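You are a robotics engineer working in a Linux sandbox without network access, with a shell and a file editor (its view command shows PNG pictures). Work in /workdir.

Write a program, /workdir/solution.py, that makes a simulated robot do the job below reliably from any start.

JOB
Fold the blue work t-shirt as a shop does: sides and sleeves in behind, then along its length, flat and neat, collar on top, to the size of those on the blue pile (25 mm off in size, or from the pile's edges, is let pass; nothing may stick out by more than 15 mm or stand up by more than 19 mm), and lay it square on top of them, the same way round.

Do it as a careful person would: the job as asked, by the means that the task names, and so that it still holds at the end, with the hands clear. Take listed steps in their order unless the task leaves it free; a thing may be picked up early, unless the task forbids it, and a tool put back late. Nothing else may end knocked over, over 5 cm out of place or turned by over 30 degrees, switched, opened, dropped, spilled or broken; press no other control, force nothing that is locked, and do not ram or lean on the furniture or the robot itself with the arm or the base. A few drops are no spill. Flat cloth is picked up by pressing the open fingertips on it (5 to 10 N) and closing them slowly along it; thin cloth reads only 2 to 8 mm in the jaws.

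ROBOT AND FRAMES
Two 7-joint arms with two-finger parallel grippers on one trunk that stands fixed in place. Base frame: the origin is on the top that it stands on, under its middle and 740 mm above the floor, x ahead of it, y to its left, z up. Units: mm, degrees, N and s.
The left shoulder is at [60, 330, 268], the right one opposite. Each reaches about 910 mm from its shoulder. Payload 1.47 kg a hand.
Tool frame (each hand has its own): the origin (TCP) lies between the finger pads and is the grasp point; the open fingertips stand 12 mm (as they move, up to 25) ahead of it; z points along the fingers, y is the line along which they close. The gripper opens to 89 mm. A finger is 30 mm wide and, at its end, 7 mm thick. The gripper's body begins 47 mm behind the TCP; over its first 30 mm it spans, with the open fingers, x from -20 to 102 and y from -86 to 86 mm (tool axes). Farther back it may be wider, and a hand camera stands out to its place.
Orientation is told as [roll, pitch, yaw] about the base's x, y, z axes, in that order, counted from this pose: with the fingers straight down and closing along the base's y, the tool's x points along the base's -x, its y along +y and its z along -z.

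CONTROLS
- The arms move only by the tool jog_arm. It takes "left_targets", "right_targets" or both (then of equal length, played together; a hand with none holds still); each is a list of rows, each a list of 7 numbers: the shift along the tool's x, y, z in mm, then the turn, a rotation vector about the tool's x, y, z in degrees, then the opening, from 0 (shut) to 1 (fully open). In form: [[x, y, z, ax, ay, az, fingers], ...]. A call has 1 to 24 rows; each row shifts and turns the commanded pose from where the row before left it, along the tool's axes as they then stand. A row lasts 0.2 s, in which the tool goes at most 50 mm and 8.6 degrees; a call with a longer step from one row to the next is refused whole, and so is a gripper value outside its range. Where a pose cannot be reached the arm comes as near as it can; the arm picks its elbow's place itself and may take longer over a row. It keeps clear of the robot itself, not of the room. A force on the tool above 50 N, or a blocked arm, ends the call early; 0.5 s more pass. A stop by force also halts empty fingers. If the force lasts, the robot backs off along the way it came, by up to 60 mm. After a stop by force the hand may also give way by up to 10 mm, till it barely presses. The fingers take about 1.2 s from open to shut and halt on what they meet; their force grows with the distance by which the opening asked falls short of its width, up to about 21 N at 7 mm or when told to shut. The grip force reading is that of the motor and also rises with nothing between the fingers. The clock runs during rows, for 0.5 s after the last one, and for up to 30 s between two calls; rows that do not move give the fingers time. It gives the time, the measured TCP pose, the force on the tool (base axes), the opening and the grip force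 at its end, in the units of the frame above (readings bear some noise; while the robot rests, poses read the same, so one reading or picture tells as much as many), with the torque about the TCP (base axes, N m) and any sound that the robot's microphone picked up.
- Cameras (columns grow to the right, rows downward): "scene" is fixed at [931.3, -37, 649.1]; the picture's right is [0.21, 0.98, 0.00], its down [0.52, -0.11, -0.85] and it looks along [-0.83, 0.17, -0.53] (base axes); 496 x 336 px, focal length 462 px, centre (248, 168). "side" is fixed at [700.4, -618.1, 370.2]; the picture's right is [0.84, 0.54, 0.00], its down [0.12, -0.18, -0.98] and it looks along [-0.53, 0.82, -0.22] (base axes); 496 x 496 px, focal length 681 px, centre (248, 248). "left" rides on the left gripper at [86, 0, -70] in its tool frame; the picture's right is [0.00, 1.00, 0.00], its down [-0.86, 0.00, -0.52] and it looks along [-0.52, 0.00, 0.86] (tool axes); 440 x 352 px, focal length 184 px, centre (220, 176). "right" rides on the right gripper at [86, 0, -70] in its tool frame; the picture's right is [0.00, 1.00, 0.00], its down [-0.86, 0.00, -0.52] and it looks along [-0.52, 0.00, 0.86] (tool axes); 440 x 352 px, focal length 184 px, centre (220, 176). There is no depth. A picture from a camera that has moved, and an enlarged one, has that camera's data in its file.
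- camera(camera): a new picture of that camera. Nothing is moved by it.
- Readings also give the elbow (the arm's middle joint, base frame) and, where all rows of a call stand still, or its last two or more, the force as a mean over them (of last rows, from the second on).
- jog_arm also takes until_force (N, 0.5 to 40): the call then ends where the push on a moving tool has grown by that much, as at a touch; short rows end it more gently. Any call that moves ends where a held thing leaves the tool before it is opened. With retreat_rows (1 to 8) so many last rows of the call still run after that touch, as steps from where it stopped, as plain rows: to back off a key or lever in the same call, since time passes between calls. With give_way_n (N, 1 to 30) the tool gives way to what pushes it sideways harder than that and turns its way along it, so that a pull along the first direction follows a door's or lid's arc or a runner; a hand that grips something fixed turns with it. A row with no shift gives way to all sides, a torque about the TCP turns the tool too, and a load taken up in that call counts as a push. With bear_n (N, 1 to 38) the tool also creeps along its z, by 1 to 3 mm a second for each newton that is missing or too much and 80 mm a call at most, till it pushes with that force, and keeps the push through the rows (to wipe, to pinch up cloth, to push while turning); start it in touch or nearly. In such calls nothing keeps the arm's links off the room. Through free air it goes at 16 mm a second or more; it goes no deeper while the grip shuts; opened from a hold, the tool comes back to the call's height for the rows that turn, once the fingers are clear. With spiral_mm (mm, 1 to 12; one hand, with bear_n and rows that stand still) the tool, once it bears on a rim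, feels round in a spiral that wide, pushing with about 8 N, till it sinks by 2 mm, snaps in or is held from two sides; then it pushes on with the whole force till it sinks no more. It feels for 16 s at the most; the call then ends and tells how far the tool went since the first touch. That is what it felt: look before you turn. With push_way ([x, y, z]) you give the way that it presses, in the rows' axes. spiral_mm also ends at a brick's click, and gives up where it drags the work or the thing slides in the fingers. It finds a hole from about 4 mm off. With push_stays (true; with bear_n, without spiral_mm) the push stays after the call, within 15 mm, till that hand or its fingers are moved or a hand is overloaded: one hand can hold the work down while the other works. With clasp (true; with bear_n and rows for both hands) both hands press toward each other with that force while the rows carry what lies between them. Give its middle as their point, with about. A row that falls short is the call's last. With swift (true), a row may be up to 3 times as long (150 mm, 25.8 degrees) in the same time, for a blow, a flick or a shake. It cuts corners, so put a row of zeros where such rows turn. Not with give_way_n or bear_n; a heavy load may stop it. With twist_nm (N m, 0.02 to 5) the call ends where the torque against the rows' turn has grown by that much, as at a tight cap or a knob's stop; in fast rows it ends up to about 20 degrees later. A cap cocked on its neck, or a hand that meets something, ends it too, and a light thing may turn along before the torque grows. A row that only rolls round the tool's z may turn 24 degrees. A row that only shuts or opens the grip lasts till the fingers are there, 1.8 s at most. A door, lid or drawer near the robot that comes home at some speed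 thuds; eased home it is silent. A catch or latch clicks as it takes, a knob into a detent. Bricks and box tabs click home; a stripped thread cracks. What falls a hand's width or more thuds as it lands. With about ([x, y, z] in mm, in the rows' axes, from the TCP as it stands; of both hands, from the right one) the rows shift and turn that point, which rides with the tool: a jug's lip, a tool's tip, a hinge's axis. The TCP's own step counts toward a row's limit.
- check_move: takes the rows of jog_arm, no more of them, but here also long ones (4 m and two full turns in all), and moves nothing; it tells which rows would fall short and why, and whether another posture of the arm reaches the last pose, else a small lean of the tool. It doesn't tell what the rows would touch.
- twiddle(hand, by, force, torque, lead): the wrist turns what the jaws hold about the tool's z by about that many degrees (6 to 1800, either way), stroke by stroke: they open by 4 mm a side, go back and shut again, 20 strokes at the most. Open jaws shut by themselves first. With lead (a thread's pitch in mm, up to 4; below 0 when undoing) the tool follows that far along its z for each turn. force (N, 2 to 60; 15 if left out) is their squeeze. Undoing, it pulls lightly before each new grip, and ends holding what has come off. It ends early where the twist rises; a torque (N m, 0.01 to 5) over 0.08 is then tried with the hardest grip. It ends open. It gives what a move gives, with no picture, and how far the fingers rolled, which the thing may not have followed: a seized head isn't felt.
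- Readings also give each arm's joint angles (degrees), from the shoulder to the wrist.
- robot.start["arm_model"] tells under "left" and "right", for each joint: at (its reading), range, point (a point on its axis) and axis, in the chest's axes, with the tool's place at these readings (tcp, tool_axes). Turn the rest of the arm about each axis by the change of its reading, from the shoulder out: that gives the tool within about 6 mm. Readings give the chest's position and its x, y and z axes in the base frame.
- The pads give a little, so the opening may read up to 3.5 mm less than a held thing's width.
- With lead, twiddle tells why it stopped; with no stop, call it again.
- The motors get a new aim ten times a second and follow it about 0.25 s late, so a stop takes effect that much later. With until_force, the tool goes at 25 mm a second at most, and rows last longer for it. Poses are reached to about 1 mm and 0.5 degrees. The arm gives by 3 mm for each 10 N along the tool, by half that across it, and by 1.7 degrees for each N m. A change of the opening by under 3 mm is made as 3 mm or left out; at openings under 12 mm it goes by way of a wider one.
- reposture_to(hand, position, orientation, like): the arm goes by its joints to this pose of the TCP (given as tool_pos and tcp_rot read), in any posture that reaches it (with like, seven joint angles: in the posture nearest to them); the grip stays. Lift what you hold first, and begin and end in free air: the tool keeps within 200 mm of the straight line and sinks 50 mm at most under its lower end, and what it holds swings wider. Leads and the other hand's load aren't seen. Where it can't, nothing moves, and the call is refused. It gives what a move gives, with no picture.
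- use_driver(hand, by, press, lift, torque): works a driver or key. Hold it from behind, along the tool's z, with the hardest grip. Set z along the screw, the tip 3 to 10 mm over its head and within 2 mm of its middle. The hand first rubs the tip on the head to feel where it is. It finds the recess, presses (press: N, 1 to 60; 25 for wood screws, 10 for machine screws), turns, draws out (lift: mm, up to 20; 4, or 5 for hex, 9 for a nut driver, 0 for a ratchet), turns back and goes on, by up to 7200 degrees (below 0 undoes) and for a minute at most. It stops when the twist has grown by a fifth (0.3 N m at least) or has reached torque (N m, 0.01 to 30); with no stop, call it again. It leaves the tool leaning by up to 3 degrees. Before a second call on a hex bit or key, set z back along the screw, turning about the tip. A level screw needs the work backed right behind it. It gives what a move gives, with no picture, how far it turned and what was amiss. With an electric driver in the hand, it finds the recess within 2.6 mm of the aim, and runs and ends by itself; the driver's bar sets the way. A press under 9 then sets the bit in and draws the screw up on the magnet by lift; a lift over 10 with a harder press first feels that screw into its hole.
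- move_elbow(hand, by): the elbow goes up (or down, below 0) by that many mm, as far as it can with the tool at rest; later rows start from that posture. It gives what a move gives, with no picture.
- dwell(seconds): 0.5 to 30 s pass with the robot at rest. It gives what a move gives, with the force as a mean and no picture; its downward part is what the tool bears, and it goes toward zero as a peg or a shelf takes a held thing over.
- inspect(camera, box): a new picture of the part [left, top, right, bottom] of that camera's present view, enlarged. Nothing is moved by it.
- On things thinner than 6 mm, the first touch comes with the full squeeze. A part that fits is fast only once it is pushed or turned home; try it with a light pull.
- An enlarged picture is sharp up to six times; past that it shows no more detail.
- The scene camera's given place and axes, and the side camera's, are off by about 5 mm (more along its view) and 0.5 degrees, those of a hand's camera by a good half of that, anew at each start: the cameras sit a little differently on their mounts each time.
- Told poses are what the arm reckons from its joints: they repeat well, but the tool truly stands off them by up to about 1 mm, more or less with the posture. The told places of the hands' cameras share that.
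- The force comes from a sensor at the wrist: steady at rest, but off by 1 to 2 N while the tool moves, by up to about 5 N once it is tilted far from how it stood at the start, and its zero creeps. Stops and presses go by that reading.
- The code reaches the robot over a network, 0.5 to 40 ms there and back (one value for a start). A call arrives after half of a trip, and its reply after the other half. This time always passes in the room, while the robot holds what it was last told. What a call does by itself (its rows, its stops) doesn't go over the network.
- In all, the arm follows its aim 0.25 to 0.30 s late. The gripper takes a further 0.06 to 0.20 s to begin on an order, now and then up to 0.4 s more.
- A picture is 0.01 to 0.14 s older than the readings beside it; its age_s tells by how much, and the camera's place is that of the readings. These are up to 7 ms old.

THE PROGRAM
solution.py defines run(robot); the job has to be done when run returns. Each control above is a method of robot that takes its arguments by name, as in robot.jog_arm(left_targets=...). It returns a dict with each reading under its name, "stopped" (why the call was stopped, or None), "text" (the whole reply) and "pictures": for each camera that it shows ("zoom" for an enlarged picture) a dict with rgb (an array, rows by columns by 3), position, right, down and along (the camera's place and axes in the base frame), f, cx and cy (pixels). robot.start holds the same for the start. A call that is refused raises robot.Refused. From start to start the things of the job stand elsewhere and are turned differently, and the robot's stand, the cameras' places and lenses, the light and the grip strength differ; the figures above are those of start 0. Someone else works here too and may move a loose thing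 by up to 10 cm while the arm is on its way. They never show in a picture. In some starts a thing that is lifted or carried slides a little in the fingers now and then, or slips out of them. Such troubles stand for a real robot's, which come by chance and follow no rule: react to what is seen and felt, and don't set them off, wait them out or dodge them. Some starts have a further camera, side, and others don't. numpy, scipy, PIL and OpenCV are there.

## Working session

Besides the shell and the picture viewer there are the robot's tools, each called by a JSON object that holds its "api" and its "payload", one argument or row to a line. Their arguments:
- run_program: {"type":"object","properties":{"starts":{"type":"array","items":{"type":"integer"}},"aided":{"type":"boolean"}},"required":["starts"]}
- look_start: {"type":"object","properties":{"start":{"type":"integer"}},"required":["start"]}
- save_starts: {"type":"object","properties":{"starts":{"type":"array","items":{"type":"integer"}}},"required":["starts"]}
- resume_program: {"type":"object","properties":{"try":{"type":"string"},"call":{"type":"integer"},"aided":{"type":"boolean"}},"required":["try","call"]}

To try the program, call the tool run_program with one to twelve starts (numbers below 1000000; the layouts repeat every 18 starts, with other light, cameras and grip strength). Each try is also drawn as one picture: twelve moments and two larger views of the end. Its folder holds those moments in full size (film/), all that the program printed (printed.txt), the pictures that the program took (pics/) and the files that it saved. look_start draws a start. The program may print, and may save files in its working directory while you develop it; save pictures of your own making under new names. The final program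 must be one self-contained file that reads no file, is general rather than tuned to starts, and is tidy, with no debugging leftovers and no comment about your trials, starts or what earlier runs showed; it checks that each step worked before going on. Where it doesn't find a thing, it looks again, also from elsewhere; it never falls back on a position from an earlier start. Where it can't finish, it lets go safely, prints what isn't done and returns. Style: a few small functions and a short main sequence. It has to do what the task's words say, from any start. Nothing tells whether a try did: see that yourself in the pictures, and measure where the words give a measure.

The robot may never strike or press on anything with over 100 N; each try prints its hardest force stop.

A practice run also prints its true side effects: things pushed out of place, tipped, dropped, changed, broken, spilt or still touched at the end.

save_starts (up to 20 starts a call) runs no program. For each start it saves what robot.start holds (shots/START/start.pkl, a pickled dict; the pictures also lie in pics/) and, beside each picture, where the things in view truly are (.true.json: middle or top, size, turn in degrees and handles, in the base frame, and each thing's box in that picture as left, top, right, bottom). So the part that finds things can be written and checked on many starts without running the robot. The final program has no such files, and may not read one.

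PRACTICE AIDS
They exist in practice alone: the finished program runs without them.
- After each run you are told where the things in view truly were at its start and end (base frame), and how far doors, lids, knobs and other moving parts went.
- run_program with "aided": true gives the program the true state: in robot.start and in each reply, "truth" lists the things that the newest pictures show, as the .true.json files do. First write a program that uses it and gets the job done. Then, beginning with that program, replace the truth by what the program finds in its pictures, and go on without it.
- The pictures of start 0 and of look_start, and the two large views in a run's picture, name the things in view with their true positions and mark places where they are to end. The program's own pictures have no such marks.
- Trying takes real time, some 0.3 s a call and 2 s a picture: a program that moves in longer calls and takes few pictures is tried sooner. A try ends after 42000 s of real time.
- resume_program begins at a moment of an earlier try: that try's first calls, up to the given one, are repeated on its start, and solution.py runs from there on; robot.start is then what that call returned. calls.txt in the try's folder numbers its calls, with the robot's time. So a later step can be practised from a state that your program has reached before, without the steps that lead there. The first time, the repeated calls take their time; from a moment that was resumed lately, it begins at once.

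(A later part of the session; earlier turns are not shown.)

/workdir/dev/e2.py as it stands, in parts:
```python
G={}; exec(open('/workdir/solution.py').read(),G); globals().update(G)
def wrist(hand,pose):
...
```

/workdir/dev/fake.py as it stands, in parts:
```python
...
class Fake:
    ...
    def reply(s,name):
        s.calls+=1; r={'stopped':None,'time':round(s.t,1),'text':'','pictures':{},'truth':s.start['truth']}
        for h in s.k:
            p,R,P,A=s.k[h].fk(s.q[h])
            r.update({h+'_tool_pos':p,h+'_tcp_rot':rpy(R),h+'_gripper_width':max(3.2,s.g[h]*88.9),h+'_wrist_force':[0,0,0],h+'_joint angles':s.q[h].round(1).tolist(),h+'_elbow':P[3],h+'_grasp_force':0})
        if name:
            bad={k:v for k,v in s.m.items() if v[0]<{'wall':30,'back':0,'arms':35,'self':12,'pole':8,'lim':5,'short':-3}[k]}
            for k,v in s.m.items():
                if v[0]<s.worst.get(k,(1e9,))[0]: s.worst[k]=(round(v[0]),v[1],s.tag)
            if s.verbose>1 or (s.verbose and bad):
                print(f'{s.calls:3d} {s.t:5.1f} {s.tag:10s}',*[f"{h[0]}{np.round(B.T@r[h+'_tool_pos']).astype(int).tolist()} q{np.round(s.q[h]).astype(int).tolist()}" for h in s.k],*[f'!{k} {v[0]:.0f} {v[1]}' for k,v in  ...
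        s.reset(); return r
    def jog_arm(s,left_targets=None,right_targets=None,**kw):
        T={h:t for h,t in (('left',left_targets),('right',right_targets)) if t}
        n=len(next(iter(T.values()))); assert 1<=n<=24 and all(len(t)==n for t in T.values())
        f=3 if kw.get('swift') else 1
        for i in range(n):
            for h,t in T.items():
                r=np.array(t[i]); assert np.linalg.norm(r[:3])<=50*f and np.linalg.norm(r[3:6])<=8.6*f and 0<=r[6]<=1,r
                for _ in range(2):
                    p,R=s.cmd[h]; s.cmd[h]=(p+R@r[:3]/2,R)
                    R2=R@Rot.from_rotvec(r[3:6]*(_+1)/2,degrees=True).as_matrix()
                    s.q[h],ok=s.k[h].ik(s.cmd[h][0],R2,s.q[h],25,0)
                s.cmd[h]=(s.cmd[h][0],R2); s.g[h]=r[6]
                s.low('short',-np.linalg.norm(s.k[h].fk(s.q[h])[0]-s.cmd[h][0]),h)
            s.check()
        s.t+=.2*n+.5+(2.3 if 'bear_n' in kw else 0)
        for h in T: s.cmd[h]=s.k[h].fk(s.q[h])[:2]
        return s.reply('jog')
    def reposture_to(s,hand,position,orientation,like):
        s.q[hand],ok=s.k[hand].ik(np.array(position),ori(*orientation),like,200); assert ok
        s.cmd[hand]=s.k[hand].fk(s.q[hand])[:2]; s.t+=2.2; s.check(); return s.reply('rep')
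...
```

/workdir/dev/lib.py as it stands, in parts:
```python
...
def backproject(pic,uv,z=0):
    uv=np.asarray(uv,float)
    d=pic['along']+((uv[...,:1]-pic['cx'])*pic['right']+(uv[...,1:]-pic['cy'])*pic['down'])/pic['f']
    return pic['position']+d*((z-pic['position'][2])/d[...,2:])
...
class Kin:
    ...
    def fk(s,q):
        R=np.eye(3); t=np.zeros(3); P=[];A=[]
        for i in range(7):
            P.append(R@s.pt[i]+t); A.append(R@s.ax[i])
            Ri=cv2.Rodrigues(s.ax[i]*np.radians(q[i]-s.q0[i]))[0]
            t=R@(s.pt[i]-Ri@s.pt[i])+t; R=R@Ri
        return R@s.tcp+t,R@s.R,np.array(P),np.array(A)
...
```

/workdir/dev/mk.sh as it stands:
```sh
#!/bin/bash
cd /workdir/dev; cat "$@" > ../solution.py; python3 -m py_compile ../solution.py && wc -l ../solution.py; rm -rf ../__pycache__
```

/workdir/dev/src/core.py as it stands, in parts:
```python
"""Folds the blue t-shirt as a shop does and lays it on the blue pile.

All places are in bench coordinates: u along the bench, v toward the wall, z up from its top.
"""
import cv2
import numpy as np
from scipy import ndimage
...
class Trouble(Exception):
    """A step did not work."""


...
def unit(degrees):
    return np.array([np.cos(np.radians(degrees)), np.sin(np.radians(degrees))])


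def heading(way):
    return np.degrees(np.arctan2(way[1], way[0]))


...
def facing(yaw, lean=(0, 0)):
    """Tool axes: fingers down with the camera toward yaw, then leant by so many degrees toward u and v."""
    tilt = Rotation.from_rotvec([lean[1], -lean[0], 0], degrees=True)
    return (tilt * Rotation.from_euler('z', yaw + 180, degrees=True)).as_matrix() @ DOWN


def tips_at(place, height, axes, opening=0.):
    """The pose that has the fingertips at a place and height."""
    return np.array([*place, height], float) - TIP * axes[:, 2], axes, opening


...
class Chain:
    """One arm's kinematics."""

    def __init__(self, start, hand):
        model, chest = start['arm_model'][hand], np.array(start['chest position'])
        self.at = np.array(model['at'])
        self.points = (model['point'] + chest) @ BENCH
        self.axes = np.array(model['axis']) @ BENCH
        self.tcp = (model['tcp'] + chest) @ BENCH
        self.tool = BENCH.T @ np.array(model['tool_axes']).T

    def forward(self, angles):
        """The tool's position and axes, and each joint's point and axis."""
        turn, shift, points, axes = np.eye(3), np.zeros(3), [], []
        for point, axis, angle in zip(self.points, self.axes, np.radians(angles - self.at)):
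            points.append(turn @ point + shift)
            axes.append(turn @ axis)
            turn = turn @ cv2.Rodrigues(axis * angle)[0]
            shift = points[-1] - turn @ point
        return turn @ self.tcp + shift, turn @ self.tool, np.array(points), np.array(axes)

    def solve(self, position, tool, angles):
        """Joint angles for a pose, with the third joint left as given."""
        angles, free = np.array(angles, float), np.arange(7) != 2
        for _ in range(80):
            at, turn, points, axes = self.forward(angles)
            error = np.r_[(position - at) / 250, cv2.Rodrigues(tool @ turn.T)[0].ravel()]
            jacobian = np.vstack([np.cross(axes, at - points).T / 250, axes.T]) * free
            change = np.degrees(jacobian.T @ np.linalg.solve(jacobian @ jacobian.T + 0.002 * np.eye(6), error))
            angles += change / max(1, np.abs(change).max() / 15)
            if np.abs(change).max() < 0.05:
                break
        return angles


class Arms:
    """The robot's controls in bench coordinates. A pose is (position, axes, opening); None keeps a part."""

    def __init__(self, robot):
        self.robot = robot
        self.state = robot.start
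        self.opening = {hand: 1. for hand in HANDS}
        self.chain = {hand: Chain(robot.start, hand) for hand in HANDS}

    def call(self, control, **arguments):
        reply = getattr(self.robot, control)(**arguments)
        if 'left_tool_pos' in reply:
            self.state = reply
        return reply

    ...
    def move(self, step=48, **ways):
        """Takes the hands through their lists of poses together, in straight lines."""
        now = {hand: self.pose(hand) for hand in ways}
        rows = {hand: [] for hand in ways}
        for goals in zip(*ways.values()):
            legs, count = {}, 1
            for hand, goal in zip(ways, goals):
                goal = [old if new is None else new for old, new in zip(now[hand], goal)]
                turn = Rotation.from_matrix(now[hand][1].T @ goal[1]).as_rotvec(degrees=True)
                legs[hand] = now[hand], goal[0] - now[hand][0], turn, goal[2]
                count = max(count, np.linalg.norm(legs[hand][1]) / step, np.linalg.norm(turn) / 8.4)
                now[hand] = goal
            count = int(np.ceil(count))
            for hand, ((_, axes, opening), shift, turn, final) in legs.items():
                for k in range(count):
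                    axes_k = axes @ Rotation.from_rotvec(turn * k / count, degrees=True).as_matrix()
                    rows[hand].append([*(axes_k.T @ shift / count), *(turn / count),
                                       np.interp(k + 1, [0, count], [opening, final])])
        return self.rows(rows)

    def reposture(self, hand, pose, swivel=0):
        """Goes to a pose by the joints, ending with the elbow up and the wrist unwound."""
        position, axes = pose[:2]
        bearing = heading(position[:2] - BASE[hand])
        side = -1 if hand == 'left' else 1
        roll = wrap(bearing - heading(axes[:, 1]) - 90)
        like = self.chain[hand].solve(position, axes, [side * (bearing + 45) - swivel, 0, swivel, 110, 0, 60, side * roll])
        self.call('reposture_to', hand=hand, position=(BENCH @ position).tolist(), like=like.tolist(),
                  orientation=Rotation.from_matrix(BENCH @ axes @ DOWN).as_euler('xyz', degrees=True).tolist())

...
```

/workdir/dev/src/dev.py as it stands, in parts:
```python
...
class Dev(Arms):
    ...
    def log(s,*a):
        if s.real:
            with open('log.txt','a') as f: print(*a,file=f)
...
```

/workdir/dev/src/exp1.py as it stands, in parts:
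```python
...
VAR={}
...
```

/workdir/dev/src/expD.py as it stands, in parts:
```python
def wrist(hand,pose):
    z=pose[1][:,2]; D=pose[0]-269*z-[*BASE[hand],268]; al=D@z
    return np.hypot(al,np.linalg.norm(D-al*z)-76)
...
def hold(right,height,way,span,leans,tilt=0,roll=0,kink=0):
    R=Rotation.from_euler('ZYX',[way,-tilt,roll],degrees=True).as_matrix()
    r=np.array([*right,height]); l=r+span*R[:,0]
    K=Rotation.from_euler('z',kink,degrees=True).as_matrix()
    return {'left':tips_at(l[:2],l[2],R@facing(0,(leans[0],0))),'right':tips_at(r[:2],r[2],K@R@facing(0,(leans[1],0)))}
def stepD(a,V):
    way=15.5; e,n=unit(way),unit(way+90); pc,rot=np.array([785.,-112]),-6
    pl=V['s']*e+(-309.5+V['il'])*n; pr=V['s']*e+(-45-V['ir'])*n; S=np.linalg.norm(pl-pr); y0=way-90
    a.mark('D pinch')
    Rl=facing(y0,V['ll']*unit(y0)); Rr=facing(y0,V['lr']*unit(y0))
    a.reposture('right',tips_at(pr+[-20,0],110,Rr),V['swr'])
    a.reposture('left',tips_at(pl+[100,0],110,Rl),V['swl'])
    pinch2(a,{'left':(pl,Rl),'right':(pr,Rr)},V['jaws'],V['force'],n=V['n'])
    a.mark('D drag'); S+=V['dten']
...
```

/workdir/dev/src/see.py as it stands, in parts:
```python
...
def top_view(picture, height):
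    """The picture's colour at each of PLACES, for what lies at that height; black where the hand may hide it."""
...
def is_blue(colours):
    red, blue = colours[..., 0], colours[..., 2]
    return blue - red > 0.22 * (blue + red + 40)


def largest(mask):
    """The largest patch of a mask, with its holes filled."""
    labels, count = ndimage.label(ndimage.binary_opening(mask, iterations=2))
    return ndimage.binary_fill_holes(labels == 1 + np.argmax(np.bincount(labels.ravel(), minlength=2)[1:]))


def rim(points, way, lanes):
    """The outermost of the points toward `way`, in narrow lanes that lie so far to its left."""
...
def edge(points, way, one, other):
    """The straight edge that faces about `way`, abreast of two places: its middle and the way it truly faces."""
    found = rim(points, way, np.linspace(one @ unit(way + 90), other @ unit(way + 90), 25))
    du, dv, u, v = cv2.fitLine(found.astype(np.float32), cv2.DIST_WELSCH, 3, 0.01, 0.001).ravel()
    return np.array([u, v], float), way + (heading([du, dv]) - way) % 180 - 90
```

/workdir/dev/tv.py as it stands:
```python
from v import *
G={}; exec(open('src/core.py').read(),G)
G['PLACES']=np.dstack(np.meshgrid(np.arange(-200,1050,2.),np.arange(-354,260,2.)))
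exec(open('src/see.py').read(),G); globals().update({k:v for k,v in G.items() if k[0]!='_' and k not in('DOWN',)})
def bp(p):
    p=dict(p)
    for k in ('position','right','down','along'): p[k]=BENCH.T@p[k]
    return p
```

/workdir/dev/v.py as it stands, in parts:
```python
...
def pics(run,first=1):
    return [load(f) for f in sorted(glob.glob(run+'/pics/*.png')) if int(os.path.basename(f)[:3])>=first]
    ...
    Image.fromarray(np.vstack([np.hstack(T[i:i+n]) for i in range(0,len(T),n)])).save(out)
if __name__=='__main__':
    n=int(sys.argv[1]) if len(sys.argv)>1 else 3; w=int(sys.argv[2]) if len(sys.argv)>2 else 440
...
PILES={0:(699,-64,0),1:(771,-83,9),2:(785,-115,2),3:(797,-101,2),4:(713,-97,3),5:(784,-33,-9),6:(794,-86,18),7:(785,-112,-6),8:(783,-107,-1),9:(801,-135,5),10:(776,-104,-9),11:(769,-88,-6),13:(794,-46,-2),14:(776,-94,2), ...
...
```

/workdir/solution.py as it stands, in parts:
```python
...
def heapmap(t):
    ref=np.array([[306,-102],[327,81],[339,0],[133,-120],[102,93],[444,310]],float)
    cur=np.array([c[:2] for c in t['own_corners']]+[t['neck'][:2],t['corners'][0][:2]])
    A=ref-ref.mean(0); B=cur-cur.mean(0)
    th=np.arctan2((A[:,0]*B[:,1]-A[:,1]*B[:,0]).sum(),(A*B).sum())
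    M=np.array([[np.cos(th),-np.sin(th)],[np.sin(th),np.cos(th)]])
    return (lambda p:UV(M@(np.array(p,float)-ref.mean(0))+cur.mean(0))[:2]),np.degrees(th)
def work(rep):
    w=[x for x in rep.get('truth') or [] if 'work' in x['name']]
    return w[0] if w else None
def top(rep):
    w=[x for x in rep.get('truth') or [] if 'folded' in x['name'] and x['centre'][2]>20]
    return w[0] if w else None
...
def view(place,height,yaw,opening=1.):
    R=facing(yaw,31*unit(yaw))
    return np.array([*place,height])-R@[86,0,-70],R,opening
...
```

```bash
cd /workdir/dev; sed -i 's/0.22 \* (blue + red + 40)/0.16 * (blue + red + 40)/' src/see.py; python3 - <<'E'
from tv import *
import re,time
def truth(s,name):
    L=[l for l in open(f'/workdir/runs/011_start{s}/log.txt') if l.startswith('   pic '+name)]
    return [np.array(eval(l[l.index('[['):l.index(']]')+2]),float) for l in L]
def tips(s,tag,k):
    l=[l for l in open(f'/workdir/runs/011_start{s}/log.txt') if tag in l][k]
    return [np.array(eval(x),float)[:2] for x in re.findall(r'\|[lr] (\[[^]]*\])',l)]
def free(s,m=4):
    u,v,r=PILES[s]; return ~(((PLACES-[u,v])@unit(r)>-136-m)&(np.abs((PLACES-[u,v])@unit(r+90))<180))
out={k:[] for k in 'HFBS'}
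for s in [1,2,3,4,5,7,8,9,11,13,14,15]:
    P=pics(f'/workdir/runs/011_start{s}'); L=[bp(p) for p in P if 'left' in p['name']]; R=[bp(p) for p in P if 'right' in p['name']]
    TR=truth(s,'right'); TL=truth(s,'left')
    pts=PLACES[largest(is_blue(top_view(R[0],5))&free(s))]
    hull=cv2.convexHull(pts.astype(np.float32))[:,0]; D=np.linalg.norm(hull[:,None]-hull,axis=2); a,b=hull[list(np.unravel_index(D.argmax(),D.shape))]
    c=pts.mean(0); tip,apex=sorted((a,b),key=lambda p:np.linalg.norm(p-c)); w=heading(apex-tip)
    sub=pts[(pts-tip)@unit(w-90)>70]; hem=sub[np.argmax(sub@unit(w-135))]
    ins=lambda p,r:pts[np.linalg.norm(pts-p,axis=1)<r].mean(0)
    l=tips(s,'A tip',-1)[0]; r=tips(s,'A hem',-1)[1]
    out['H'].append(f"{s} way {w:.0f} len {D.max():.0f} cen {np.linalg.norm(tip-c):.0f}/{np.linalg.norm(apex-c):.0f} area {len(pts)*4} tipspot {(ins(tip,60)-l).round()} hemspot {(ins(hem,42)-r).round()} hemcorner {(hem-TR[0][0,:2]).round()} d {np.linalg.norm(hem-tip):.0f}")
    # flat
    cr=top_view(R[2],4); cl=top_view(L[1],4); m=largest((is_blue(cr)&(PLACES[...,0]<560)|is_blue(cl)&(PLACES[...,0]>400))&free(s)); pts=PLACES[m]
    p,w=edge(pts,98,np.array([80,0]),np.array([280,0])); w-=90; e,n=unit(w),unit(w+90)
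    inner=ndimage.binary_erosion(m,iterations=6)
    red=cr[...,0]; white=inner&(red>1.7*np.median(red[m]))&(PLACES[...,0]>250); tp=PLACES[white]
    t=np.percentile(tp@n,[1,99]); tc=t.mean(); sc=np.median(tp@e); neck=TL[1][4,:2]; corner=TR[2][0,:2]
    l=tips(s,'B left',-1)[0]; r=tips(s,'B left',-1)[1]
    sh=rim(pts,w,[tc+138])[0]
    out['F'].append(f"{s} way {w:.1f} (used {heading(l-r):.1f}) textw {t[1]-t[0]:.0f} n {len(tp)} side-text {p@n-tc:.0f} neck-text {neck@n-tc:.0f},{neck@e-sc:.0f} corner-side {(corner-p)@n:.0f} text-corner {sc-corner@e:.0f} shoulder-text {sh@e-sc:.0f} l-sh {(l-sh)@e:.0f},{(l-sh)@n:.0f} r-line {r@n-tc-138:.0f} area {len(pts)*4}")
    # half
    cr=top_view(R[4],8); cl=top_view(L[3],8); m=largest((is_blue(cr)&(PLACES[...,0]<560)|is_blue(cl)&(PLACES[...,0]>400))&free(s)); pts=PLACES[m]
    l,r=tips(s,'B fold',2); wl=heading(l-r); e,n=unit(wl),unit(wl+90)
    f=rim(pts,wl+90,-(r@e+np.array([120,200,300,400,480,540])))
    red=cr[...,0]; tp=PLACES[ndimage.binary_erosion(m,iterations=6)&(red>1.7*np.median(red[m]))&(PLACES[...,0]>250)]; tc=np.percentile(tp@n,[1,99]).mean(); sc=np.median(tp@e)
    l2,r2=tips(s,'C pinch',-1); sh=rim(pts,wl,[l2@n])[0]
    out['B'].append(f"{s} edge-hands {((f-r)@n).round()} text {tc-r@n:.0f} l2 {(l2-r)@n:.0f} l2-sh {(l2-sh)@e:.0f} sh-text {sh@e-sc:.0f} collar-text {(pts@e).max()-sc:.0f} hem {(rim(pts,wl+180,[-(r@n-150)])[0]-r2)@e:.0f}")
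    cr=top_view(R[6],10); cl=top_view(L[5],10); m=largest((is_blue(cr)&(PLACES[...,0]<560)|is_blue(cl)&(PLACES[...,0]>400))&free(s)); pts=PLACES[m]
    S=r@e+np.array([200,300,400,480,540])
    try:
        f=rim(pts,wl+90,-S); g=rim(pts,wl-90,S)
        red=cr[...,0]; tp=PLACES[ndimage.binary_erosion(m,iterations=6)&(red>1.7*np.median(red[m]))&(PLACES[...,0]>250)]; tc=np.percentile(tp@n,[1,99]).mean(); sc=np.median(tp@e)
        hem=rim(pts,wl+180,[-(r@n-130)])[0]@e
        out['S'].append(f"{s} wall {((f-r)@n).round()} width {((f-g)@n).round()} text off {tc-((f+g)@n)[3]/2:.0f} collar-text {(pts@e).max()-sc:.0f} len {(pts@e).max()-hem:.0f}")
    except Exception as x: print(s,x)
for k in out: print(k,*out[k],sep='\n')
E
```

```text
H
1 way 13 len 547 cen 254/293 area 96460 tipspot [  2. -14.] hemspot [ 2. -2.] hemcorner [ 9. -1.] d 167
2 way 11 len 545 cen 254/292 area 97072 tipspot [  4. -13.] hemspot [ 3. -3.] hemcorner [10. -2.] d 166
3 way -6 len 555 cen 258/297 area 100156 tipspot [-6. -6.] hemspot [-2.  0.] hemcorner [2. 3.] d 167
4 way 3 len 543 cen 252/291 area 96596 tipspot [  0. -12.] hemspot [ 3. -2.] hemcorner [10. -1.] d 169
5 way -5 len 544 cen 254/291 area 94792 tipspot [  0. -15.] hemspot [-0. -4.] hemcorner [ 7. -1.] d 163
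7 way 1 len 546 cen 256/291 area 97876 tipspot [ -4. -16.] hemspot [-0. -9.] hemcorner [ 9. -9.] d 173
8 way 2 len 546 cen 255/292 area 97864 tipspot [ -6. -16.] hemspot [-4. -5.] hemcorner [ 4. -5.] d 167
9 way 3 len 543 cen 253/291 area 94928 tipspot [ -5. -12.] hemspot [-1. -2.] hemcorner [ 7. -1.] d 169
11 way 4 len 547 cen 255/293 area 97448 tipspot [  3. -15.] hemspot [ 3. -5.] hemcorner [12. -5.] d 168
13 way 11 len 547 cen 254/293 area 96868 tipspot [  1. -13.] hemspot [ 3. -4.] hemcorner [11. -3.] d 171
14 way 8 len 550 cen 256/295 area 97760 tipspot [ -4. -13.] hemspot [ 1. -5.] hemcorner [ 7. -3.] d 170
15 way 7 len 546 cen 255/291 area 97184 tipspot [  5. -14.] hemspot [ 6. -3.] hemcorner [13. -3.] d 169
F
1 way 7.9 (used 6.9) textw 160 n 572 side-text 242 neck-text -14,161 corner-side -14 text-corner 477 shoulder-text 137 l-sh -0,-15 r-line -5 area 209924
2 way 8.8 (used 6.8) textw 157 n 546 side-text 236 neck-text -8,166 corner-side 8 text-corner 484 shoulder-text 147 l-sh -6,-8 r-line 12 area 207444
3 way 8.5 (used 5.7) textw 159 n 520 side-text 241 neck-text -22,128 corner-side -4 text-corner 488 shoulder-text 116 l-sh -8,-23 r-line 5 area 202232
4 way 8.3 (used 4.8) textw 358 n 564 side-text 139 neck-text -125,144 corner-side 1 text-corner 474 shoulder-text 94 l-sh 30,-127 r-line -91 area 208984
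5 way 8.7 (used 4.9) textw 157 n 461 side-text 240 neck-text -17,131 corner-side 14 text-corner 488 shoulder-text 114 l-sh -2,-16 r-line 22 area 194484
7 way 8.5 (used 6.1) textw 158 n 496 side-text 240 neck-text -5,169 corner-side 10 text-corner 487 shoulder-text 146 l-sh -3,-6 r-line 20 area 210940
8 way 8.4 (used 5.7) textw 158 n 542 side-text 241 neck-text -11,171 corner-side 8 text-corner 476 shoulder-text 144 l-sh 2,-12 r-line 17 area 215260
9 way 6.6 (used 4.0) textw 157 n 533 side-text 235 neck-text -13,174 corner-side 9 text-corner 482 shoulder-text 149 l-sh 2,-14 r-line 13 area 205424
11 way 8.3 (used 5.7) textw 158 n 469 side-text 238 neck-text -5,163 corner-side 13 text-corner 489 shoulder-text 143 l-sh -4,-7 r-line 20 area 204164
13 way 8.3 (used 6.0) textw 160 n 628 side-text 240 neck-text -11,165 corner-side 4 text-corner 490 shoulder-text 143 l-sh -1,-13 r-line 12 area 209568
14 way 9.3 (used 6.1) textw 160 n 560 side-text 245 neck-text -8,163 corner-side 12 text-corner 489 shoulder-text 145 l-sh -3,-8 r-line 26 area 211060
15 way 9.2 (used 7.1) textw 156 n 440 side-text 237 neck-text -6,163 corner-side 10 text-corner 486 shoulder-text 138 l-sh 3,-8 r-line 15 area 207212
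B
1 edge-hands [ -7. -12.  -7.   3.  14.  21.] text -133 l2 -275 l2-sh -20 sh-text 152 collar-text 183 hem -24
2 edge-hands [-3. -0.  2.  6. 13. 16.] text -135 l2 -266 l2-sh -27 sh-text 164 collar-text 192 hem -17
3 edge-hands [15. 26. 27. 25. 25. 26.] text -114 l2 -268 l2-sh -52 sh-text 149 collar-text 182 hem -15
4 edge-hands [-1. -5. -5.  4. 10. 21.] text -134 l2 -270 l2-sh -20 sh-text 141 collar-text 176 hem -20
5 edge-hands [-5.  2.  8. 11. 14. 19.] text -127 l2 -274 l2-sh -48 sh-text 151 collar-text 184 hem -6
7 edge-hands [-5.  0.  0.  4. 11. 20.] text -137 l2 -270 l2-sh -23 sh-text 164 collar-text 194 hem -18
8 edge-hands [-2. -0. -0.  2.  9. 15.] text -138 l2 -274 l2-sh -22 sh-text 164 collar-text 192 hem -25
9 edge-hands [-1.  5.  9. 12. 20. 21.] text -130 l2 -266 l2-sh -26 sh-text 159 collar-text 189 hem -13
11 edge-hands [-6. -6. -9. -6.  0.  5.] text -143 l2 -273 l2-sh -26 sh-text 156 collar-text 183 hem -17
13 edge-hands [-0. -0.  5.  3.  6. 11.] text -135 l2 -267 l2-sh -21 sh-text 154 collar-text 183 hem -15
14 edge-hands [ 1.  4.  0.  6. 13. 20.] text -138 l2 -266 l2-sh -28 sh-text 161 collar-text 185 hem -17
15 edge-hands [-13. -21. -27. -17.  -7.   8.] text -137 l2 -272 l2-sh -19 sh-text 159 collar-text 191 hem -21
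S
1 wall [-7. -8. -8. -2.  1.] width [256. 249. 242. 256. 275.] text off -3 collar-text 173 len 672
2 wall [ 2.  1. -1. -1.  2.] width [268. 267. 265. 266. 274.] text off -3 collar-text 180 len 672
3 wall [17. 19. 19. 17. 15.] width [288. 290. 287. 291. 296.] text off 6 collar-text 176 len 684
4 wall [-5. 10. 11.  8.  8.] width [352. 359. 279. 201. 230.] text off -4 collar-text 146 len 635
5 wall [-4.  1.  0. -2.  1.] width [273. 279. 281. 278. 285.] text off 1 collar-text 175 len 488
7 wall [-4. -2. -1.  3.  8.] width [265. 267. 269. 273. 280.] text off 7 collar-text 189 len 688
8 wall [-2.  2.  1.  3.  4.] width [257. 260. 262. 268. 275.] text off -5 collar-text 179 len 662
9 wall [3. 6. 6. 8. 6.] width [272. 279. 280. 279. 279.] text off -3 collar-text 178 len 503
11 wall [-2. -4. -4. -7. -8.] width [263. 259. 260. 262. 270.] text off -4 collar-text 171 len 521
13 wall [-1.  5.  4.  3.  6.] width [269. 272. 269. 268. 273.] text off -2 collar-text 176 len 681
14 wall [-3.  1.  2.  6.  8.] width [263. 261. 259. 264. 273.] text off -14 collar-text 172 len 677
15 wall [-17. -23. -23. -18.  -5.] width [243. 236. 231. 246. 267.] text off 14 collar-text 180 len 672
```

```bash
cd /workdir/dev; cat > e3.py <<'E'
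from tv import *
src=open('src/expD.py').read(); exec(src[:src.index('def stepD')],G); hold=G['hold']; wrist=G['wrist']
def poses(pc,rot,off,S,P,LR=58,extra=12,kink=10,k2=0):
    x,y=unit(rot),unit(rot+90); fin=np.array(pc)-off*x-148*y
    def peel(d,phi,alpha=90,extra=0,kink=0):
        m=unit(rot+90+phi); c,s=np.cos(np.radians(alpha)),np.sin(np.radians(alpha))
        line=x+np.sin(np.radians(phi))*(1-c)*m; tilt=np.degrees(np.arcsin(np.sin(np.radians(phi))*s))
        return hold(fin+d*(1-c)*m,56+d*s,heading(line),S,(15,LR+extra),tilt,0,kink)
    return [peel(332-S/2*np.sin(np.radians(P)),P,90,extra,kink),peel(240,P*.9,85,extra*.7,kink*.7),peel(160,P*.7,80,extra*.5),peel(70,P*.4,75,extra*.5),peel(0,0,90,extra*.4,k2)]
if __name__=='__main__':
  for s,(u,v,r) in PILES.items():
    o=f'{s:2d} {(u,v,r)} '
    for off in (95,75):
      for sh in (0,40):
        w0=[wrist('right',q['right']) for q in poses((u-sh,v),r,off,150,0,k2=-np.clip(r,0,10))]
        P=next((p for p in np.arange(0,25,.5) if max(wrist('right',q['right']) for q in poses((u-sh,v),r,off,150,p)[:2])<625),25)
        o+=f'| off{off} sh{sh}: top{w0[0]-625:4.0f} phi{P:5.1f} end{w0[-1]-625:4.0f} '
    print(o)
E
python3 e3.py
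```

```text
 0 (699, -64, 0) | off95 sh0: top -11 phi  0.0 end-103 | off95 sh40: top -44 phi  0.0 end-142 | off75 sh0: top   5 phi  1.0 end -84 | off75 sh40: top -28 phi  0.0 end-122 
 1 (771, -83, 9) | off95 sh0: top   4 phi  1.0 end -12 | off95 sh40: top -31 phi  0.0 end -51 | off75 sh0: top  23 phi  3.5 end   7 | off75 sh40: top -12 phi  0.0 end -31 
 2 (785, -115, 2) | off95 sh0: top  32 phi  4.0 end -17 | off95 sh40: top  -4 phi  0.0 end -56 | off75 sh0: top  50 phi  7.0 end   2 | off75 sh40: top  14 phi  2.0 end -37 
 3 (797, -101, 2) | off95 sh0: top  48 phi  6.5 end  -5 | off95 sh40: top  12 phi  1.5 end -44 | off75 sh0: top  66 phi  9.5 end  14 | off75 sh40: top  30 phi  4.0 end -25 
 4 (713, -97, 3) | off95 sh0: top -28 phi  0.0 end -84 | off95 sh40: top -62 phi  0.0 end-123 | off75 sh0: top -11 phi  0.0 end -65 | off75 sh40: top -45 phi  0.0 end-103 
 5 (784, -33, -9) | off95 sh0: top 119 phi 16.0 end -35 | off95 sh40: top  86 phi 10.5 end -74 | off75 sh0: top 134 phi 19.0 end -17 | off75 sh40: top 101 phi 13.0 end -55 
 6 (794, -86, 18) | off95 sh0: top  -5 phi  0.0 end  36 | off95 sh40: top -41 phi  0.0 end  -3 | off75 sh0: top  14 phi  2.0 end  54 | off75 sh40: top -22 phi  0.0 end  15 
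 7 (785, -112, -6) | off95 sh0: top  68 phi  9.0 end -37 | off95 sh40: top  33 phi  4.0 end -75 | off75 sh0: top  85 phi 11.5 end -17 | off75 sh40: top  50 phi  6.0 end -56 
 8 (783, -107, -1) | off95 sh0: top  46 phi  6.0 end -27 | off95 sh40: top  11 phi  1.5 end -65 | off75 sh0: top  63 phi  8.5 end  -7 | off75 sh40: top  28 phi  3.5 end -46 
 9 (801, -135, 5) | off95 sh0: top  27 phi  4.0 end   6 | off95 sh40: top  -9 phi  0.0 end -33 | off75 sh0: top  46 phi  6.5 end  25 | off75 sh40: top   9 phi  1.5 end -13 
10 (776, -104, -9) | off95 sh0: top  78 phi 10.0 end -51 | off95 sh40: top  44 phi  5.5 end -90 | off75 sh0: top  94 phi 12.5 end -32 | off75 sh40: top  59 phi  7.5 end -71 
11 (769, -88, -6) | off95 sh0: top  65 phi  8.0 end -51 | off95 sh40: top  31 phi  4.0 end -90 | off75 sh0: top  81 phi 10.5 end -32 | off75 sh40: top  47 phi  5.5 end -71 
13 (794, -46, -2) | off95 sh0: top  87 phi 12.0 end -15 | off95 sh40: top  53 phi  6.5 end -53 | off75 sh0: top 103 phi 15.0 end   5 | off75 sh40: top  69 phi  9.0 end -34 
14 (776, -94, 2) | off95 sh0: top  32 phi  4.0 end -26 | off95 sh40: top  -3 phi  0.0 end -64 | off75 sh0: top  50 phi  7.0 end  -6 | off75 sh40: top  15 phi  2.0 end -45 
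15 (776, -54, 1) | off95 sh0: top  54 phi  7.0 end -26 | off95 sh40: top  20 phi  2.5 end -64 | off75 sh0: top  71 phi  9.5 end  -6 | off75 sh40: top  37 phi  4.5 end -45 
16 (690, -65, 16) | off95 sh0: top -84 phi  0.0 end -70 | off95 sh40: top-118 phi  0.0 end-109 | off75 sh0: top -65 phi  0.0 end -52 | off75 sh40: top -99 phi  0.0 end -90 
17 (769, -37, 0) | off95 sh0: top  60 phi  8.0 end -33 | off95 sh40: top  27 phi  3.5 end -72 | off75 sh0: top  77 phi 10.5 end -14 | off75 sh40: top  44 phi  5.5 end -53 
```

```bash
cd /workdir/dev; cp src/core.py src/core_old.py; cat > src/main.py <<'E'
"""Folds the blue t-shirt as a shop does and lays it on the blue pile.

The shirt is drawn flat over the bench's front edge, face up. Each side is lifted along its fold line and laid
down on its own sleeve. The strip is then lifted across its middle and draped onto the pile, collar on top.
All places are in bench coordinates: u along the bench, v toward the wall, z up from its top.
"""
import cv2
import numpy as np
from scipy import ndimage, stats
from scipy.spatial.transform import Rotation

HANDS = ('left', 'right')
BENCH = Rotation.from_euler('z', 45, degrees=True).as_matrix()   # the bench's axes in the base frame
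DOWN = np.diag([-1., 1., -1.])
BASE = {'left': np.array([276., 191.]), 'right': np.array([-191., -276.])}
PLACES = np.dstack(np.meshgrid(np.arange(-200., 1060, 2), np.arange(-354., 260, 2)))   # the top, every 2 mm
CAMERA = np.array([86., 0., -70.])   # a hand's camera in its tool frame
TIP = 25          # how far the shut fingertips stand ahead of the TCP
PILE_TOP = 39
AXIS = 15         # the way that the shirt points while its sides are folded
V = dict(rise=0, tip=6, tension=24, narrower=16, near=58, far=46, extra=12, kink=10, twist=0, tilt=4, longer=-2,
         bias=4, top=332, step=48, nudge=40, hang=5)


class Trouble(Exception):
    """A step did not work."""


# ---------------------------------------------------------------- geometry

def unit(degrees):
    return np.array([np.cos(np.radians(degrees)), np.sin(np.radians(degrees))])


def heading(way):
    return np.degrees(np.arctan2(way[1], way[0]))


def wrap(degrees):
    return (degrees + 180) % 360 - 180


def facing(yaw, lean=(0, 0)):
    """Tool axes: fingers down with the camera toward yaw, then leant by so many degrees toward u and v."""
    tilt = Rotation.from_rotvec([lean[1], -lean[0], 0], degrees=True)
    return (tilt * Rotation.from_euler('z', yaw + 180, degrees=True)).as_matrix() @ DOWN


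def tips_at(place, height, axes, opening=None):
    """The pose that has the fingertips at a place and height."""
    return np.array([*place, height], float) - TIP * axes[:, 2], axes, opening


def overreach(hand, pose):
    """By how much a pose lies beyond the stretched arm."""
    fingers = pose[1][:, 2]
    wrist = pose[0] - 269 * fingers - [*BASE[hand], 268]
    along = wrist @ fingers
    return np.hypot(along, np.linalg.norm(wrist - along * fingers) - 76) - 625


def back_lean(places, way):
    """The lean against `way` that keeps the right wrist off its own shoulder, with the fingertips at these places."""
    for lean in range(6, 26):
        wrists = np.array(places) + (269 + TIP) * np.sin(np.radians(lean)) * unit(way)
        if np.linalg.norm(wrists - BASE['right'], axis=-1).min() > 215:
            break
    return -lean * unit(way)


# ---------------------------------------------------------------- the arms

class Chain:
    """One arm's kinematics."""

    def __init__(self, start, hand):
        model, chest = start['arm_model'][hand], np.array(start['chest position'])
        self.at = np.array(model['at'])
        self.points = (model['point'] + chest) @ BENCH
        self.axes = np.array(model['axis']) @ BENCH
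        self.tcp = (model['tcp'] + chest) @ BENCH
        self.tool = BENCH.T @ np.array(model['tool_axes']).T

    def forward(self, angles):
        """The tool's position and axes, and each joint's point and axis."""
        turn, shift, points, axes = np.eye(3), np.zeros(3), [], []
        for point, axis, angle in zip(self.points, self.axes, np.radians(angles - self.at)):
            points.append(turn @ point + shift)
            axes.append(turn @ axis)
            turn = turn @ cv2.Rodrigues(axis * angle)[0]
            shift = points[-1] - turn @ point
        return turn @ self.tcp + shift, turn @ self.tool, np.array(points), np.array(axes)

    def solve(self, position, tool, angles):
        """Joint angles for a pose, with the third joint left as given."""
        angles, free = np.array(angles, float), np.arange(7) != 2
        for _ in range(80):
            at, turn, points, axes = self.forward(angles)
            error = np.r_[(position - at) / 250, cv2.Rodrigues(tool @ turn.T)[0].ravel()]
            jacobian = np.vstack([np.cross(axes, at - points).T / 250, axes.T]) * free
            change = np.degrees(jacobian.T @ np.linalg.solve(jacobian @ jacobian.T + 0.002 * np.eye(6), error))
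            angles += change / max(1, np.abs(change).max() / 15)
            if np.abs(change).max() < 0.05:
                break
        return angles


class Arms:
    """The robot's controls in bench coordinates. A pose is (position, axes, opening); None keeps a part."""

    def __init__(self, robot):
        self.robot = robot
        self.state = robot.start
        self.opening = {hand: 1. for hand in HANDS}
        self.chain = {hand: Chain(robot.start, hand) for hand in HANDS}

    def call(self, control, **arguments):
        reply = getattr(self.robot, control)(**arguments)
        if 'left_tool_pos' in reply:
            self.state = reply
        return reply

    def pose(self, hand):
        turn = Rotation.from_euler('xyz', self.state[hand + '_tcp_rot'], degrees=True).as_matrix()
        return BENCH.T @ self.state[hand + '_tool_pos'], BENCH.T @ turn @ DOWN, self.opening[hand]

    def tips(self, hand):
        position, axes, _ = self.pose(hand)
        return position + TIP * axes[:, 2]

    def holds(self, hand, thickness=1.5):
        return self.opening[hand] == 0 and self.state[hand + '_gripper_width'] > thickness

    def rows(self, rows, **options):
        """Plays rows for one hand or both."""
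        for first in range(0, len(next(iter(rows.values()))), 24):
            part = {hand: np.array(r[first:first + 24], float).tolist() for hand, r in rows.items()}
            reply = self.call('jog_arm', **{hand + '_targets': r for hand, r in part.items()}, **options)
            self.opening.update({hand: r[-1][6] for hand, r in part.items()})
            if reply['stopped']:
                raise Trouble(reply['stopped'])

    def move(self, step=48, **ways):
        """Takes the hands through their lists of poses together, in straight lines."""
        now = {hand: self.pose(hand) for hand in ways}
        rows = {hand: [] for hand in ways}
        for goals in zip(*ways.values()):
            legs, count = {}, 1
            for hand, goal in zip(ways, goals):
                goal = [old if new is None else new for old, new in zip(now[hand], goal)]
                turn = Rotation.from_matrix(now[hand][1].T @ goal[1]).as_rotvec(degrees=True)
                legs[hand] = now[hand], goal[0] - now[hand][0], turn, goal[2]
                count = max(count, np.linalg.norm(legs[hand][1]) / step, np.linalg.norm(turn) / 8.4)
                now[hand] = goal
            count = int(np.ceil(count))
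            for hand, ((_, axes, opening), shift, turn, final) in legs.items():
                for k in range(count):
                    axes_k = axes @ Rotation.from_rotvec(turn * k / count, degrees=True).as_matrix()
                    rows[hand].append([*(axes_k.T @ shift / count), *(turn / count),
                                       np.interp(k + 1, [0, count], [opening, final])])
        self.rows(rows)

    def set_fingers(self, hands, opening):
        self.rows({hand: [[0, 0, 0, 0, 0, 0, opening]] for hand in hands})

    def reposture(self, hand, pose, swivel=0):
        """Goes to a pose by the joints, ending with the elbow up and the wrist unwound."""
        position, axes = pose[:2]
        bearing = heading(position[:2] - BASE[hand])
        side = -1 if hand == 'left' else 1
        roll = wrap(bearing - heading(axes[:, 1]) - 90)
        guess = [side * (bearing + 45) - swivel, 0, swivel, 110, 0, 60, side * roll]
        try:
            reply = self.call('reposture_to', hand=hand, position=(BENCH @ position).tolist(),
                              orientation=Rotation.from_matrix(BENCH @ axes @ DOWN).as_euler('xyz', degrees=True).tolist(),
                              like=self.chain[hand].solve(position, axes, guess).tolist())
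        except self.robot.Refused:
            return self.move(**{hand: [(position, axes, None)]})
        if reply['stopped']:
            raise Trouble(reply['stopped'])

    def top_view(self, hand, level):
        """The colour that a hand's camera sees at each of PLACES, for what lies at that level; black out of view."""
        picture = self.call('camera', camera=hand)['pictures'][hand]
        rays = np.dstack([PLACES, np.full(PLACES.shape[:2], level)]) @ BENCH.T - picture['position']
        scale = picture['f'] / np.maximum(rays @ picture['along'], 1)
        column = picture['cx'] - 0.5 + scale * (rays @ picture['right'])
        row = picture['cy'] - 0.5 + scale * (rays @ picture['down'])
        above_fingers = picture['rgb'][:int(picture['cy']) + 32].astype(np.float32) + 1
        return cv2.remap(above_fingers, column.astype(np.float32), row.astype(np.float32), cv2.INTER_LINEAR)

    def look(self, hand, place, height, level):
        """A top view from right above a place."""
        yaw = {'left': -75, 'right': 100}[hand]
        axes = facing(yaw, 31 * unit(yaw))
        self.reposture(hand, (np.array([*place, height]) - axes @ CAMERA, axes))
        return self.top_view(hand, level)


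# ---------------------------------------------------------------- seeing

def is_blue(colours):
    red, blue = colours[..., 0], colours[..., 2]
    return blue - red > 0.16 * (blue + red + 40)


def largest(mask):
    """The largest patch of a mask, with its holes filled."""
    labels, _ = ndimage.label(ndimage.binary_opening(mask, iterations=2))
    return ndimage.binary_fill_holes(labels == 1 + np.argmax(np.bincount(labels.ravel(), minlength=2)[1:]))


class Shape:
    """A patch seen from above, measured from an origin: along `way`, toward its collar, and across, to the left."""

    def __init__(self, mask, origin=None, way=0):
        self.mask, self.points, self.origin, self.way = mask, PLACES[mask], origin, way

    def at(self, along, across):
        return self.origin + along * unit(self.way) + across * unit(self.way + 90)

    def local(self, places):
        return (places - self.origin) @ unit(self.way), (places - self.origin) @ unit(self.way + 90)

    @staticmethod
    def outermost(sign, values, others, lanes):
        found = [(sign * values[np.abs(others - lane) < 3]).max(initial=-np.inf) for lane in np.ravel(lanes)]
        if not np.isfinite(found).all():
            raise Trouble('the cloth does not have the outline that it should')
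        return sign * np.reshape(found, np.shape(lanes))

    def end(self, sign, across):
        """How far along it the collar end (1) or the other end (-1) lies."""
        return self.outermost(sign, *self.local(self.points), across)

    def side(self, sign, along):
        """How far across it the left (1) or the right (-1) edge lies."""
        return self.outermost(sign, *self.local(self.points)[::-1], along)

    def align(self, signs, first, last):
        """Turns `way` to run with a stretch of one edge or both."""
        along = np.linspace(first, last, 25)
        self.way += np.mean([heading([1, stats.siegelslopes(self.side(sign, along), along)[0]]) for sign in signs])


class Pile(Shape):
    """The pile, measured from its middle. Once its size is known, the far side and the folded end place it."""

    def __init__(self, colours, known):
        super().__init__(largest(is_blue(colours) & (PLACES[..., 0] > 440)), way=90)
        if len(self.points) < 15000:
            raise Trouble('the pile is not in view')
        self.origin = self.points[self.points[:, 0] > self.points[:, 0].max() - 260].mean(0)
        for _ in range(2):
            self.align([-1], -90, 70)
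        if not known:
            self.align([-1, 1], -120, 80)
        lanes = np.linspace(-120, 80, 21)
        far = np.median(self.side(-1, lanes))
        fold = np.median(self.end(-1, far + np.arange(40, 200, 10)))
        collar = self.end(1, far + np.arange(20, 200, 4))
        self.width = known.width if known else np.median(self.side(1, lanes)) - far
        self.length = known.length if known else collar.max() - fold
        self.origin = self.at(fold + self.length / 2, far + self.width / 2)
        self.budget = known.budget if known else V['nudge']
        if not (240 < self.width < 310 and 310 < self.length < 390 and abs(collar.max() - fold - self.length) < 20):
            raise Trouble('the pile is not in view')
        if collar[0] > collar.max() - 8:
            raise Trouble("the pile's collars do not face the wall")

    def covers(self, places, margin):
        along, across = self.local(places)
        return (np.abs(along) < self.length / 2 + 30) & (across < self.width / 2 + margin) & (across > -self.width)


def find_print(colours, mask):
    """The middle of the lettering on the chest and the way across it, if all of it shows."""
    letters = ndimage.binary_erosion(mask, iterations=6) & ~is_blue(colours)
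    points = PLACES[largest(ndimage.binary_dilation(letters, iterations=6)) & letters]
    if len(points) > 40:
        across = heading(np.linalg.eigh(np.cov(points.T))[1][:, 1]) % 180
        first, last = np.percentile(points @ unit(across), [1, 99])
        if 120 < last - first < 200:
            return points.mean(0) + ((first + last) / 2 - points.mean(0) @ unit(across)) * unit(across), across - 90
    return None, 0


def find_pile(arms, known=None):
    for place in ((770, 60), (720, 0), (810, 110)):
        try:
            return Pile(arms.look('left', place, 500, PILE_TOP - 4), known)
        except Trouble as trouble:
            reason = trouble
    raise reason


def find_shirt(arms, pile):
    """The shirt on the bench; where its chest lies open, measured from the lettering there."""
    for shift in ((0, 0), (50, 25), (-30, -25)):
        collar_end = arms.look('left', np.add((560, 80), shift), 440, 6)
        hem_end = arms.look('right', np.add((200, -295), shift), 440, 6)
        colours = np.where(PLACES[..., :1] > 310, collar_end, hem_end)
        mask = largest(is_blue(colours) & ~pile.covers(PLACES, 8))
        if mask.sum() > 15000:
            shirt = Shape(mask, *find_print(colours, mask))
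            if shirt.origin is not None:
                shirt.align([1], -380, -160)
                shirt.align([1], -420, -160)
            return shirt
    raise Trouble('the shirt is not in view')


def heap_corners(heap):
    """Where to pinch the sleeve, farthest from the heap's point, and the hem corner beside it; and the heap's way."""
    hull = cv2.convexHull(heap.points.astype(np.float32))[:, 0]
    chords = np.linalg.norm(hull[:, None] - hull, axis=2)
    ends = hull[list(np.unravel_index(chords.argmax(), chords.shape))]
    sleeve, point = sorted(ends, key=lambda end: np.linalg.norm(end - heap.points.mean(0)))
    way = heading(point - sleeve)
    beside = heap.points[(heap.points - sleeve) @ unit(way - 90) > 70]
    if not (480 < chords.max() < 620 and abs(way) < 50 and len(beside)):
        raise Trouble('no sleeve and hem corner lie free')
    hem = beside[np.argmax(beside @ unit(way - 135))]

    def inside(corner, radius):
        return heap.points[np.linalg.norm(heap.points - corner, axis=1) < radius].mean(0)
    return inside(sleeve, 60) + V['tip'] * unit(way + 90), inside(hem, 42) + 3 * unit(way + 90), way


# ---------------------------------------------------------------- handling cloth

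def approach(arms, spots, shirt, pile, swivels):
    """Brings the hands over their spots, given as (place, axes), and makes sure that the shirt still lies as seen."""
    for hand, (place, axes) in spots.items():
        arms.reposture(hand, tips_at(place, 120, axes), swivels[hand])
    for hand, (place, _) in spots.items():
        colours = arms.top_view(hand, 6)
        near = (np.linalg.norm(PLACES - place, axis=-1) < 90) & (colours.min(-1) >= 1) & ~pile.covers(PLACES, 20)
        if np.mean(is_blue(colours)[near] != shirt.mask[near]) > 0.2:
            raise Trouble('the shirt has been moved')


def pinch(arms, spots, opening=0.4, force=7, thickness=1.5):
    """Presses the open fingertips on the cloth and closes them along it."""
    arms.move(step=30, **{hand: [tips_at(place, 60, axes, opening), tips_at(place, 7, axes)]
                          for hand, (place, axes) in spots.items()})
    closing = [[0, 0, 0, 0, 0, 0, now] for now in np.linspace(opening, 0, round(opening * 10))]
    arms.rows({hand: closing for hand in spots}, bear_n=force)
    return all(arms.holds(hand, thickness) for hand in spots)


def carry(arms, stations, step=48):
    """Takes the cloth through stations, each a pose for either hand."""
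    arms.move(step, **{hand: [station[hand] for station in stations] for hand in HANDS})
    if not all(arms.holds(hand) for hand in HANDS):
        raise Trouble('the cloth slipped out of the fingers')


def release(arms, away=(0, 0)):
    """Opens the fingers a little and draws them off the cloth."""
    arms.set_fingers(HANDS, 0.3)
    drawn = {hand: arms.pose(hand)[0] - 35 * arms.pose(hand)[1][:, 2] for hand in HANDS}
    arms.move(**{hand: [(drawn[hand], None, None), (drawn[hand] + [*away, 60], None, None)] for hand in HANDS})


def abreast(right, way, span, height, left_axes, right_axes, rise=0):
    """A station with the right fingertips at a place and the left ones a span from there."""
    return {'left': tips_at(right + span * unit(way), height + rise, left_axes),
            'right': tips_at(right, height, right_axes)}


# ---------------------------------------------------------------- spreading it and folding the sides

def setback(pile):
    """The shift along the shirt that keeps its collar clear of the pile."""
    _, gaps = pile.local(np.array([[625, -240], [575, 50]]))
    return -np.clip(pile.width / 2 + 5 - gaps.min(), 15, 60) * unit(AXIS - 3)


def spread(arms, heap, pile):
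    """Hangs the shirt by a sleeve and a hem corner beyond the bench's edge and draws it in flat."""
    sleeve, hem, way = heap_corners(heap)
    crowded = np.clip(230 - np.linalg.norm(sleeve - BASE['right']), 0, 90) / 4
    spot = {'left': (sleeve, facing(way - 21, -crowded * unit(way - 21)))}
    arms.reposture('right', tips_at((80, -480), 275, facing(0)))
    approach(arms, spot, heap, pile, {'left': 20})
    if not pinch(arms, spot):
        raise Trouble('the sleeve was not caught')
    arms.move(left=[tips_at(sleeve + 20, 100, facing(way - 36, -crowded * unit(way - 21))),
                    tips_at((max(sleeve[0], 0) + 200, min(sleeve[1] + 40, -110)), 200, facing(-75, (0, 10)))])
    arms.move(right=[tips_at(hem + (-40, -60), 140, facing(way + 44), 0.4)])
    if not any(pinch(arms, {'right': (hem + deeper * unit(way + 20), facing(way + 44))}) for deeper in (0, 10, 20)):
        raise Trouble('the hem corner was not caught')

    back, span, rise = setback(pile), 535, V['rise']
    lean = back / 5

    def station(right, way, span, height, left_yaw, right_yaw, out=0, rise=0):
        inward = back_lean([right + back], 0)
        return abreast(right + back, way, span, height, facing(left_yaw, (0, -out)),
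                       facing(right_yaw, inward - (0, out)), rise)
    carry(arms, [{'left': tips_at((400, -240), 355, facing(-77, (0, -15))),
                  'right': tips_at((80, -320), 275, facing(15, (0, -15)))},
                 station((40, -445), 0, span - 110, 430, -70, -20, 35)])
    arms.reposture('left', station((40, -445), 0, span, 430, -66, -20, 35)['left'], 30)
    carry(arms, [station((25, -400), 3, span, 175, -62, -25, 15), station((0, -280), 11, span, 65, -52, 0, 0, rise),
                 station((-30, -170), 16, span, 35, -35, 10, 0, rise),
                 abreast((-72, -64) + back, 18, span - 10, 12, facing(-15, (-14, 0) + lean), facing(0, (-5, 0) + lean))])
    release(arms, (20, -10))


def fold_side(arms, shirt, pile, sign, lines, end=None):
    """Lifts a side along its fold line, so that it hangs down, and lays the line down with the side beneath.

    `lines` tells how far across the fold line lies at the hem and at the shoulder; it ends up where it was, or
    with its hem end at `end`.
    """
    hem = shirt.at(shirt.end(-1, lines[0] - 15 * sign) + 20, lines[0])
    shoulder = shirt.at(shirt.end(1, lines[1]) - 20, lines[1])
    span, start_way = np.linalg.norm(shoulder - hem), heading(shoulder - hem)
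    end, way = (hem, start_way) if end is None else (end, AXIS)
    ahead, inward = unit(way), unit(way - 90 * sign)
    path = [hem + 10 * ahead + 40 * inward, end + 15 * ahead + 228 * inward, end + 6 * ahead + 42 * inward, end]
    lean = back_lean(np.linspace(path[1], end, 12), way)
    spots = {'right': (hem, facing(start_way, back_lean([hem], start_way))), 'left': (shoulder, facing(start_way))}
    approach(arms, spots, shirt, pile, {'left': 25, 'right': 0})
    if not pinch(arms, spots):
        raise Trouble('the side was not caught')
    taut = span + V['tension']
    by_wall = sign > 0
    laying = facing(way, 20 * inward - by_wall * 7 * ahead), facing(way - by_wall * 7, 20 * inward + lean + by_wall * 4 * ahead)
    carry(arms, [abreast(path[0], start_way, (span + taut) / 2, 60, facing(start_way), facing(start_way, lean)),
                 abreast(path[1], way, taut, 245, facing(way), facing(way, lean)),
                 abreast(path[2], way, taut, 25, *laying), abreast(path[3], way, span, 5, *laying)])
    release(arms)


def fold_wall_side(arms, shirt, pile):
    half = (pile.width - V['narrower']) / 2
    fold_side(arms, shirt, pile, 1, (half - 4, half - 4), np.array([-78, -64]) + setback(pile))


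def fold_front_side(arms, shirt, pile):
    shirt.align([1], -420, 0)
    edge = np.median(shirt.side(1, np.linspace(-400, 0, 21)))
    line = edge - (pile.width - V['narrower'])
    fold_side(arms, shirt, pile, -1, (line + 2, line))


# ---------------------------------------------------------------- folding it along its length, onto the pile

def astride(right, height, way, span, leans, tilt=0, kink=0):
    """A station with the fold line running from the right fingertips, tilted up; the hands lean along it."""
    line = Rotation.from_euler('ZY', [way, -tilt], degrees=True).as_matrix()
    left = np.array([*right, height]) + span * line[:, 0]
    swung = Rotation.from_euler('z', kink, degrees=True).as_matrix()
    return {'left': tips_at(left[:2], left[2], line @ facing(0, (leans[0], 0))),
            'right': tips_at(right, height, swung @ line @ facing(0, (leans[1], 0)))}


def drape(pile, span, tilt):
    """Stations that unroll the hanging shirt from the pile's collar end to its folded end.

    The tilt keeps the right hand, which is at the end of its reach, farther back than the left.
    """
    end = pile.at(26 - pile.length / 2, (pile.width - V['narrower']) / 2 - V['near'] + V['bias'])
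    stations = []
    for height, share, slope, twist in ((V['top'] - span / 2 * unit(tilt)[1], 1, 90, 1), (240, 0.9, 85, 0.7),
                                        (160, 0.7, 80, 0.5), (70, 0.4, 75, 0.5), (0, 0, 90, 0.4)):
        (cos, sin), oblique, back = unit(slope), unit(tilt * share)[1], unit(pile.way + tilt * share)
        line = unit(pile.way - 90) + oblique * (1 - cos) * back
        right = end + height * (1 - cos) * back
        kink = twist * np.clip(heading(right - BASE['right']) - heading(line), -V['kink'], V['kink'])
        stations.append(astride(right, PILE_TOP + 17 + height * sin, heading(line), span,
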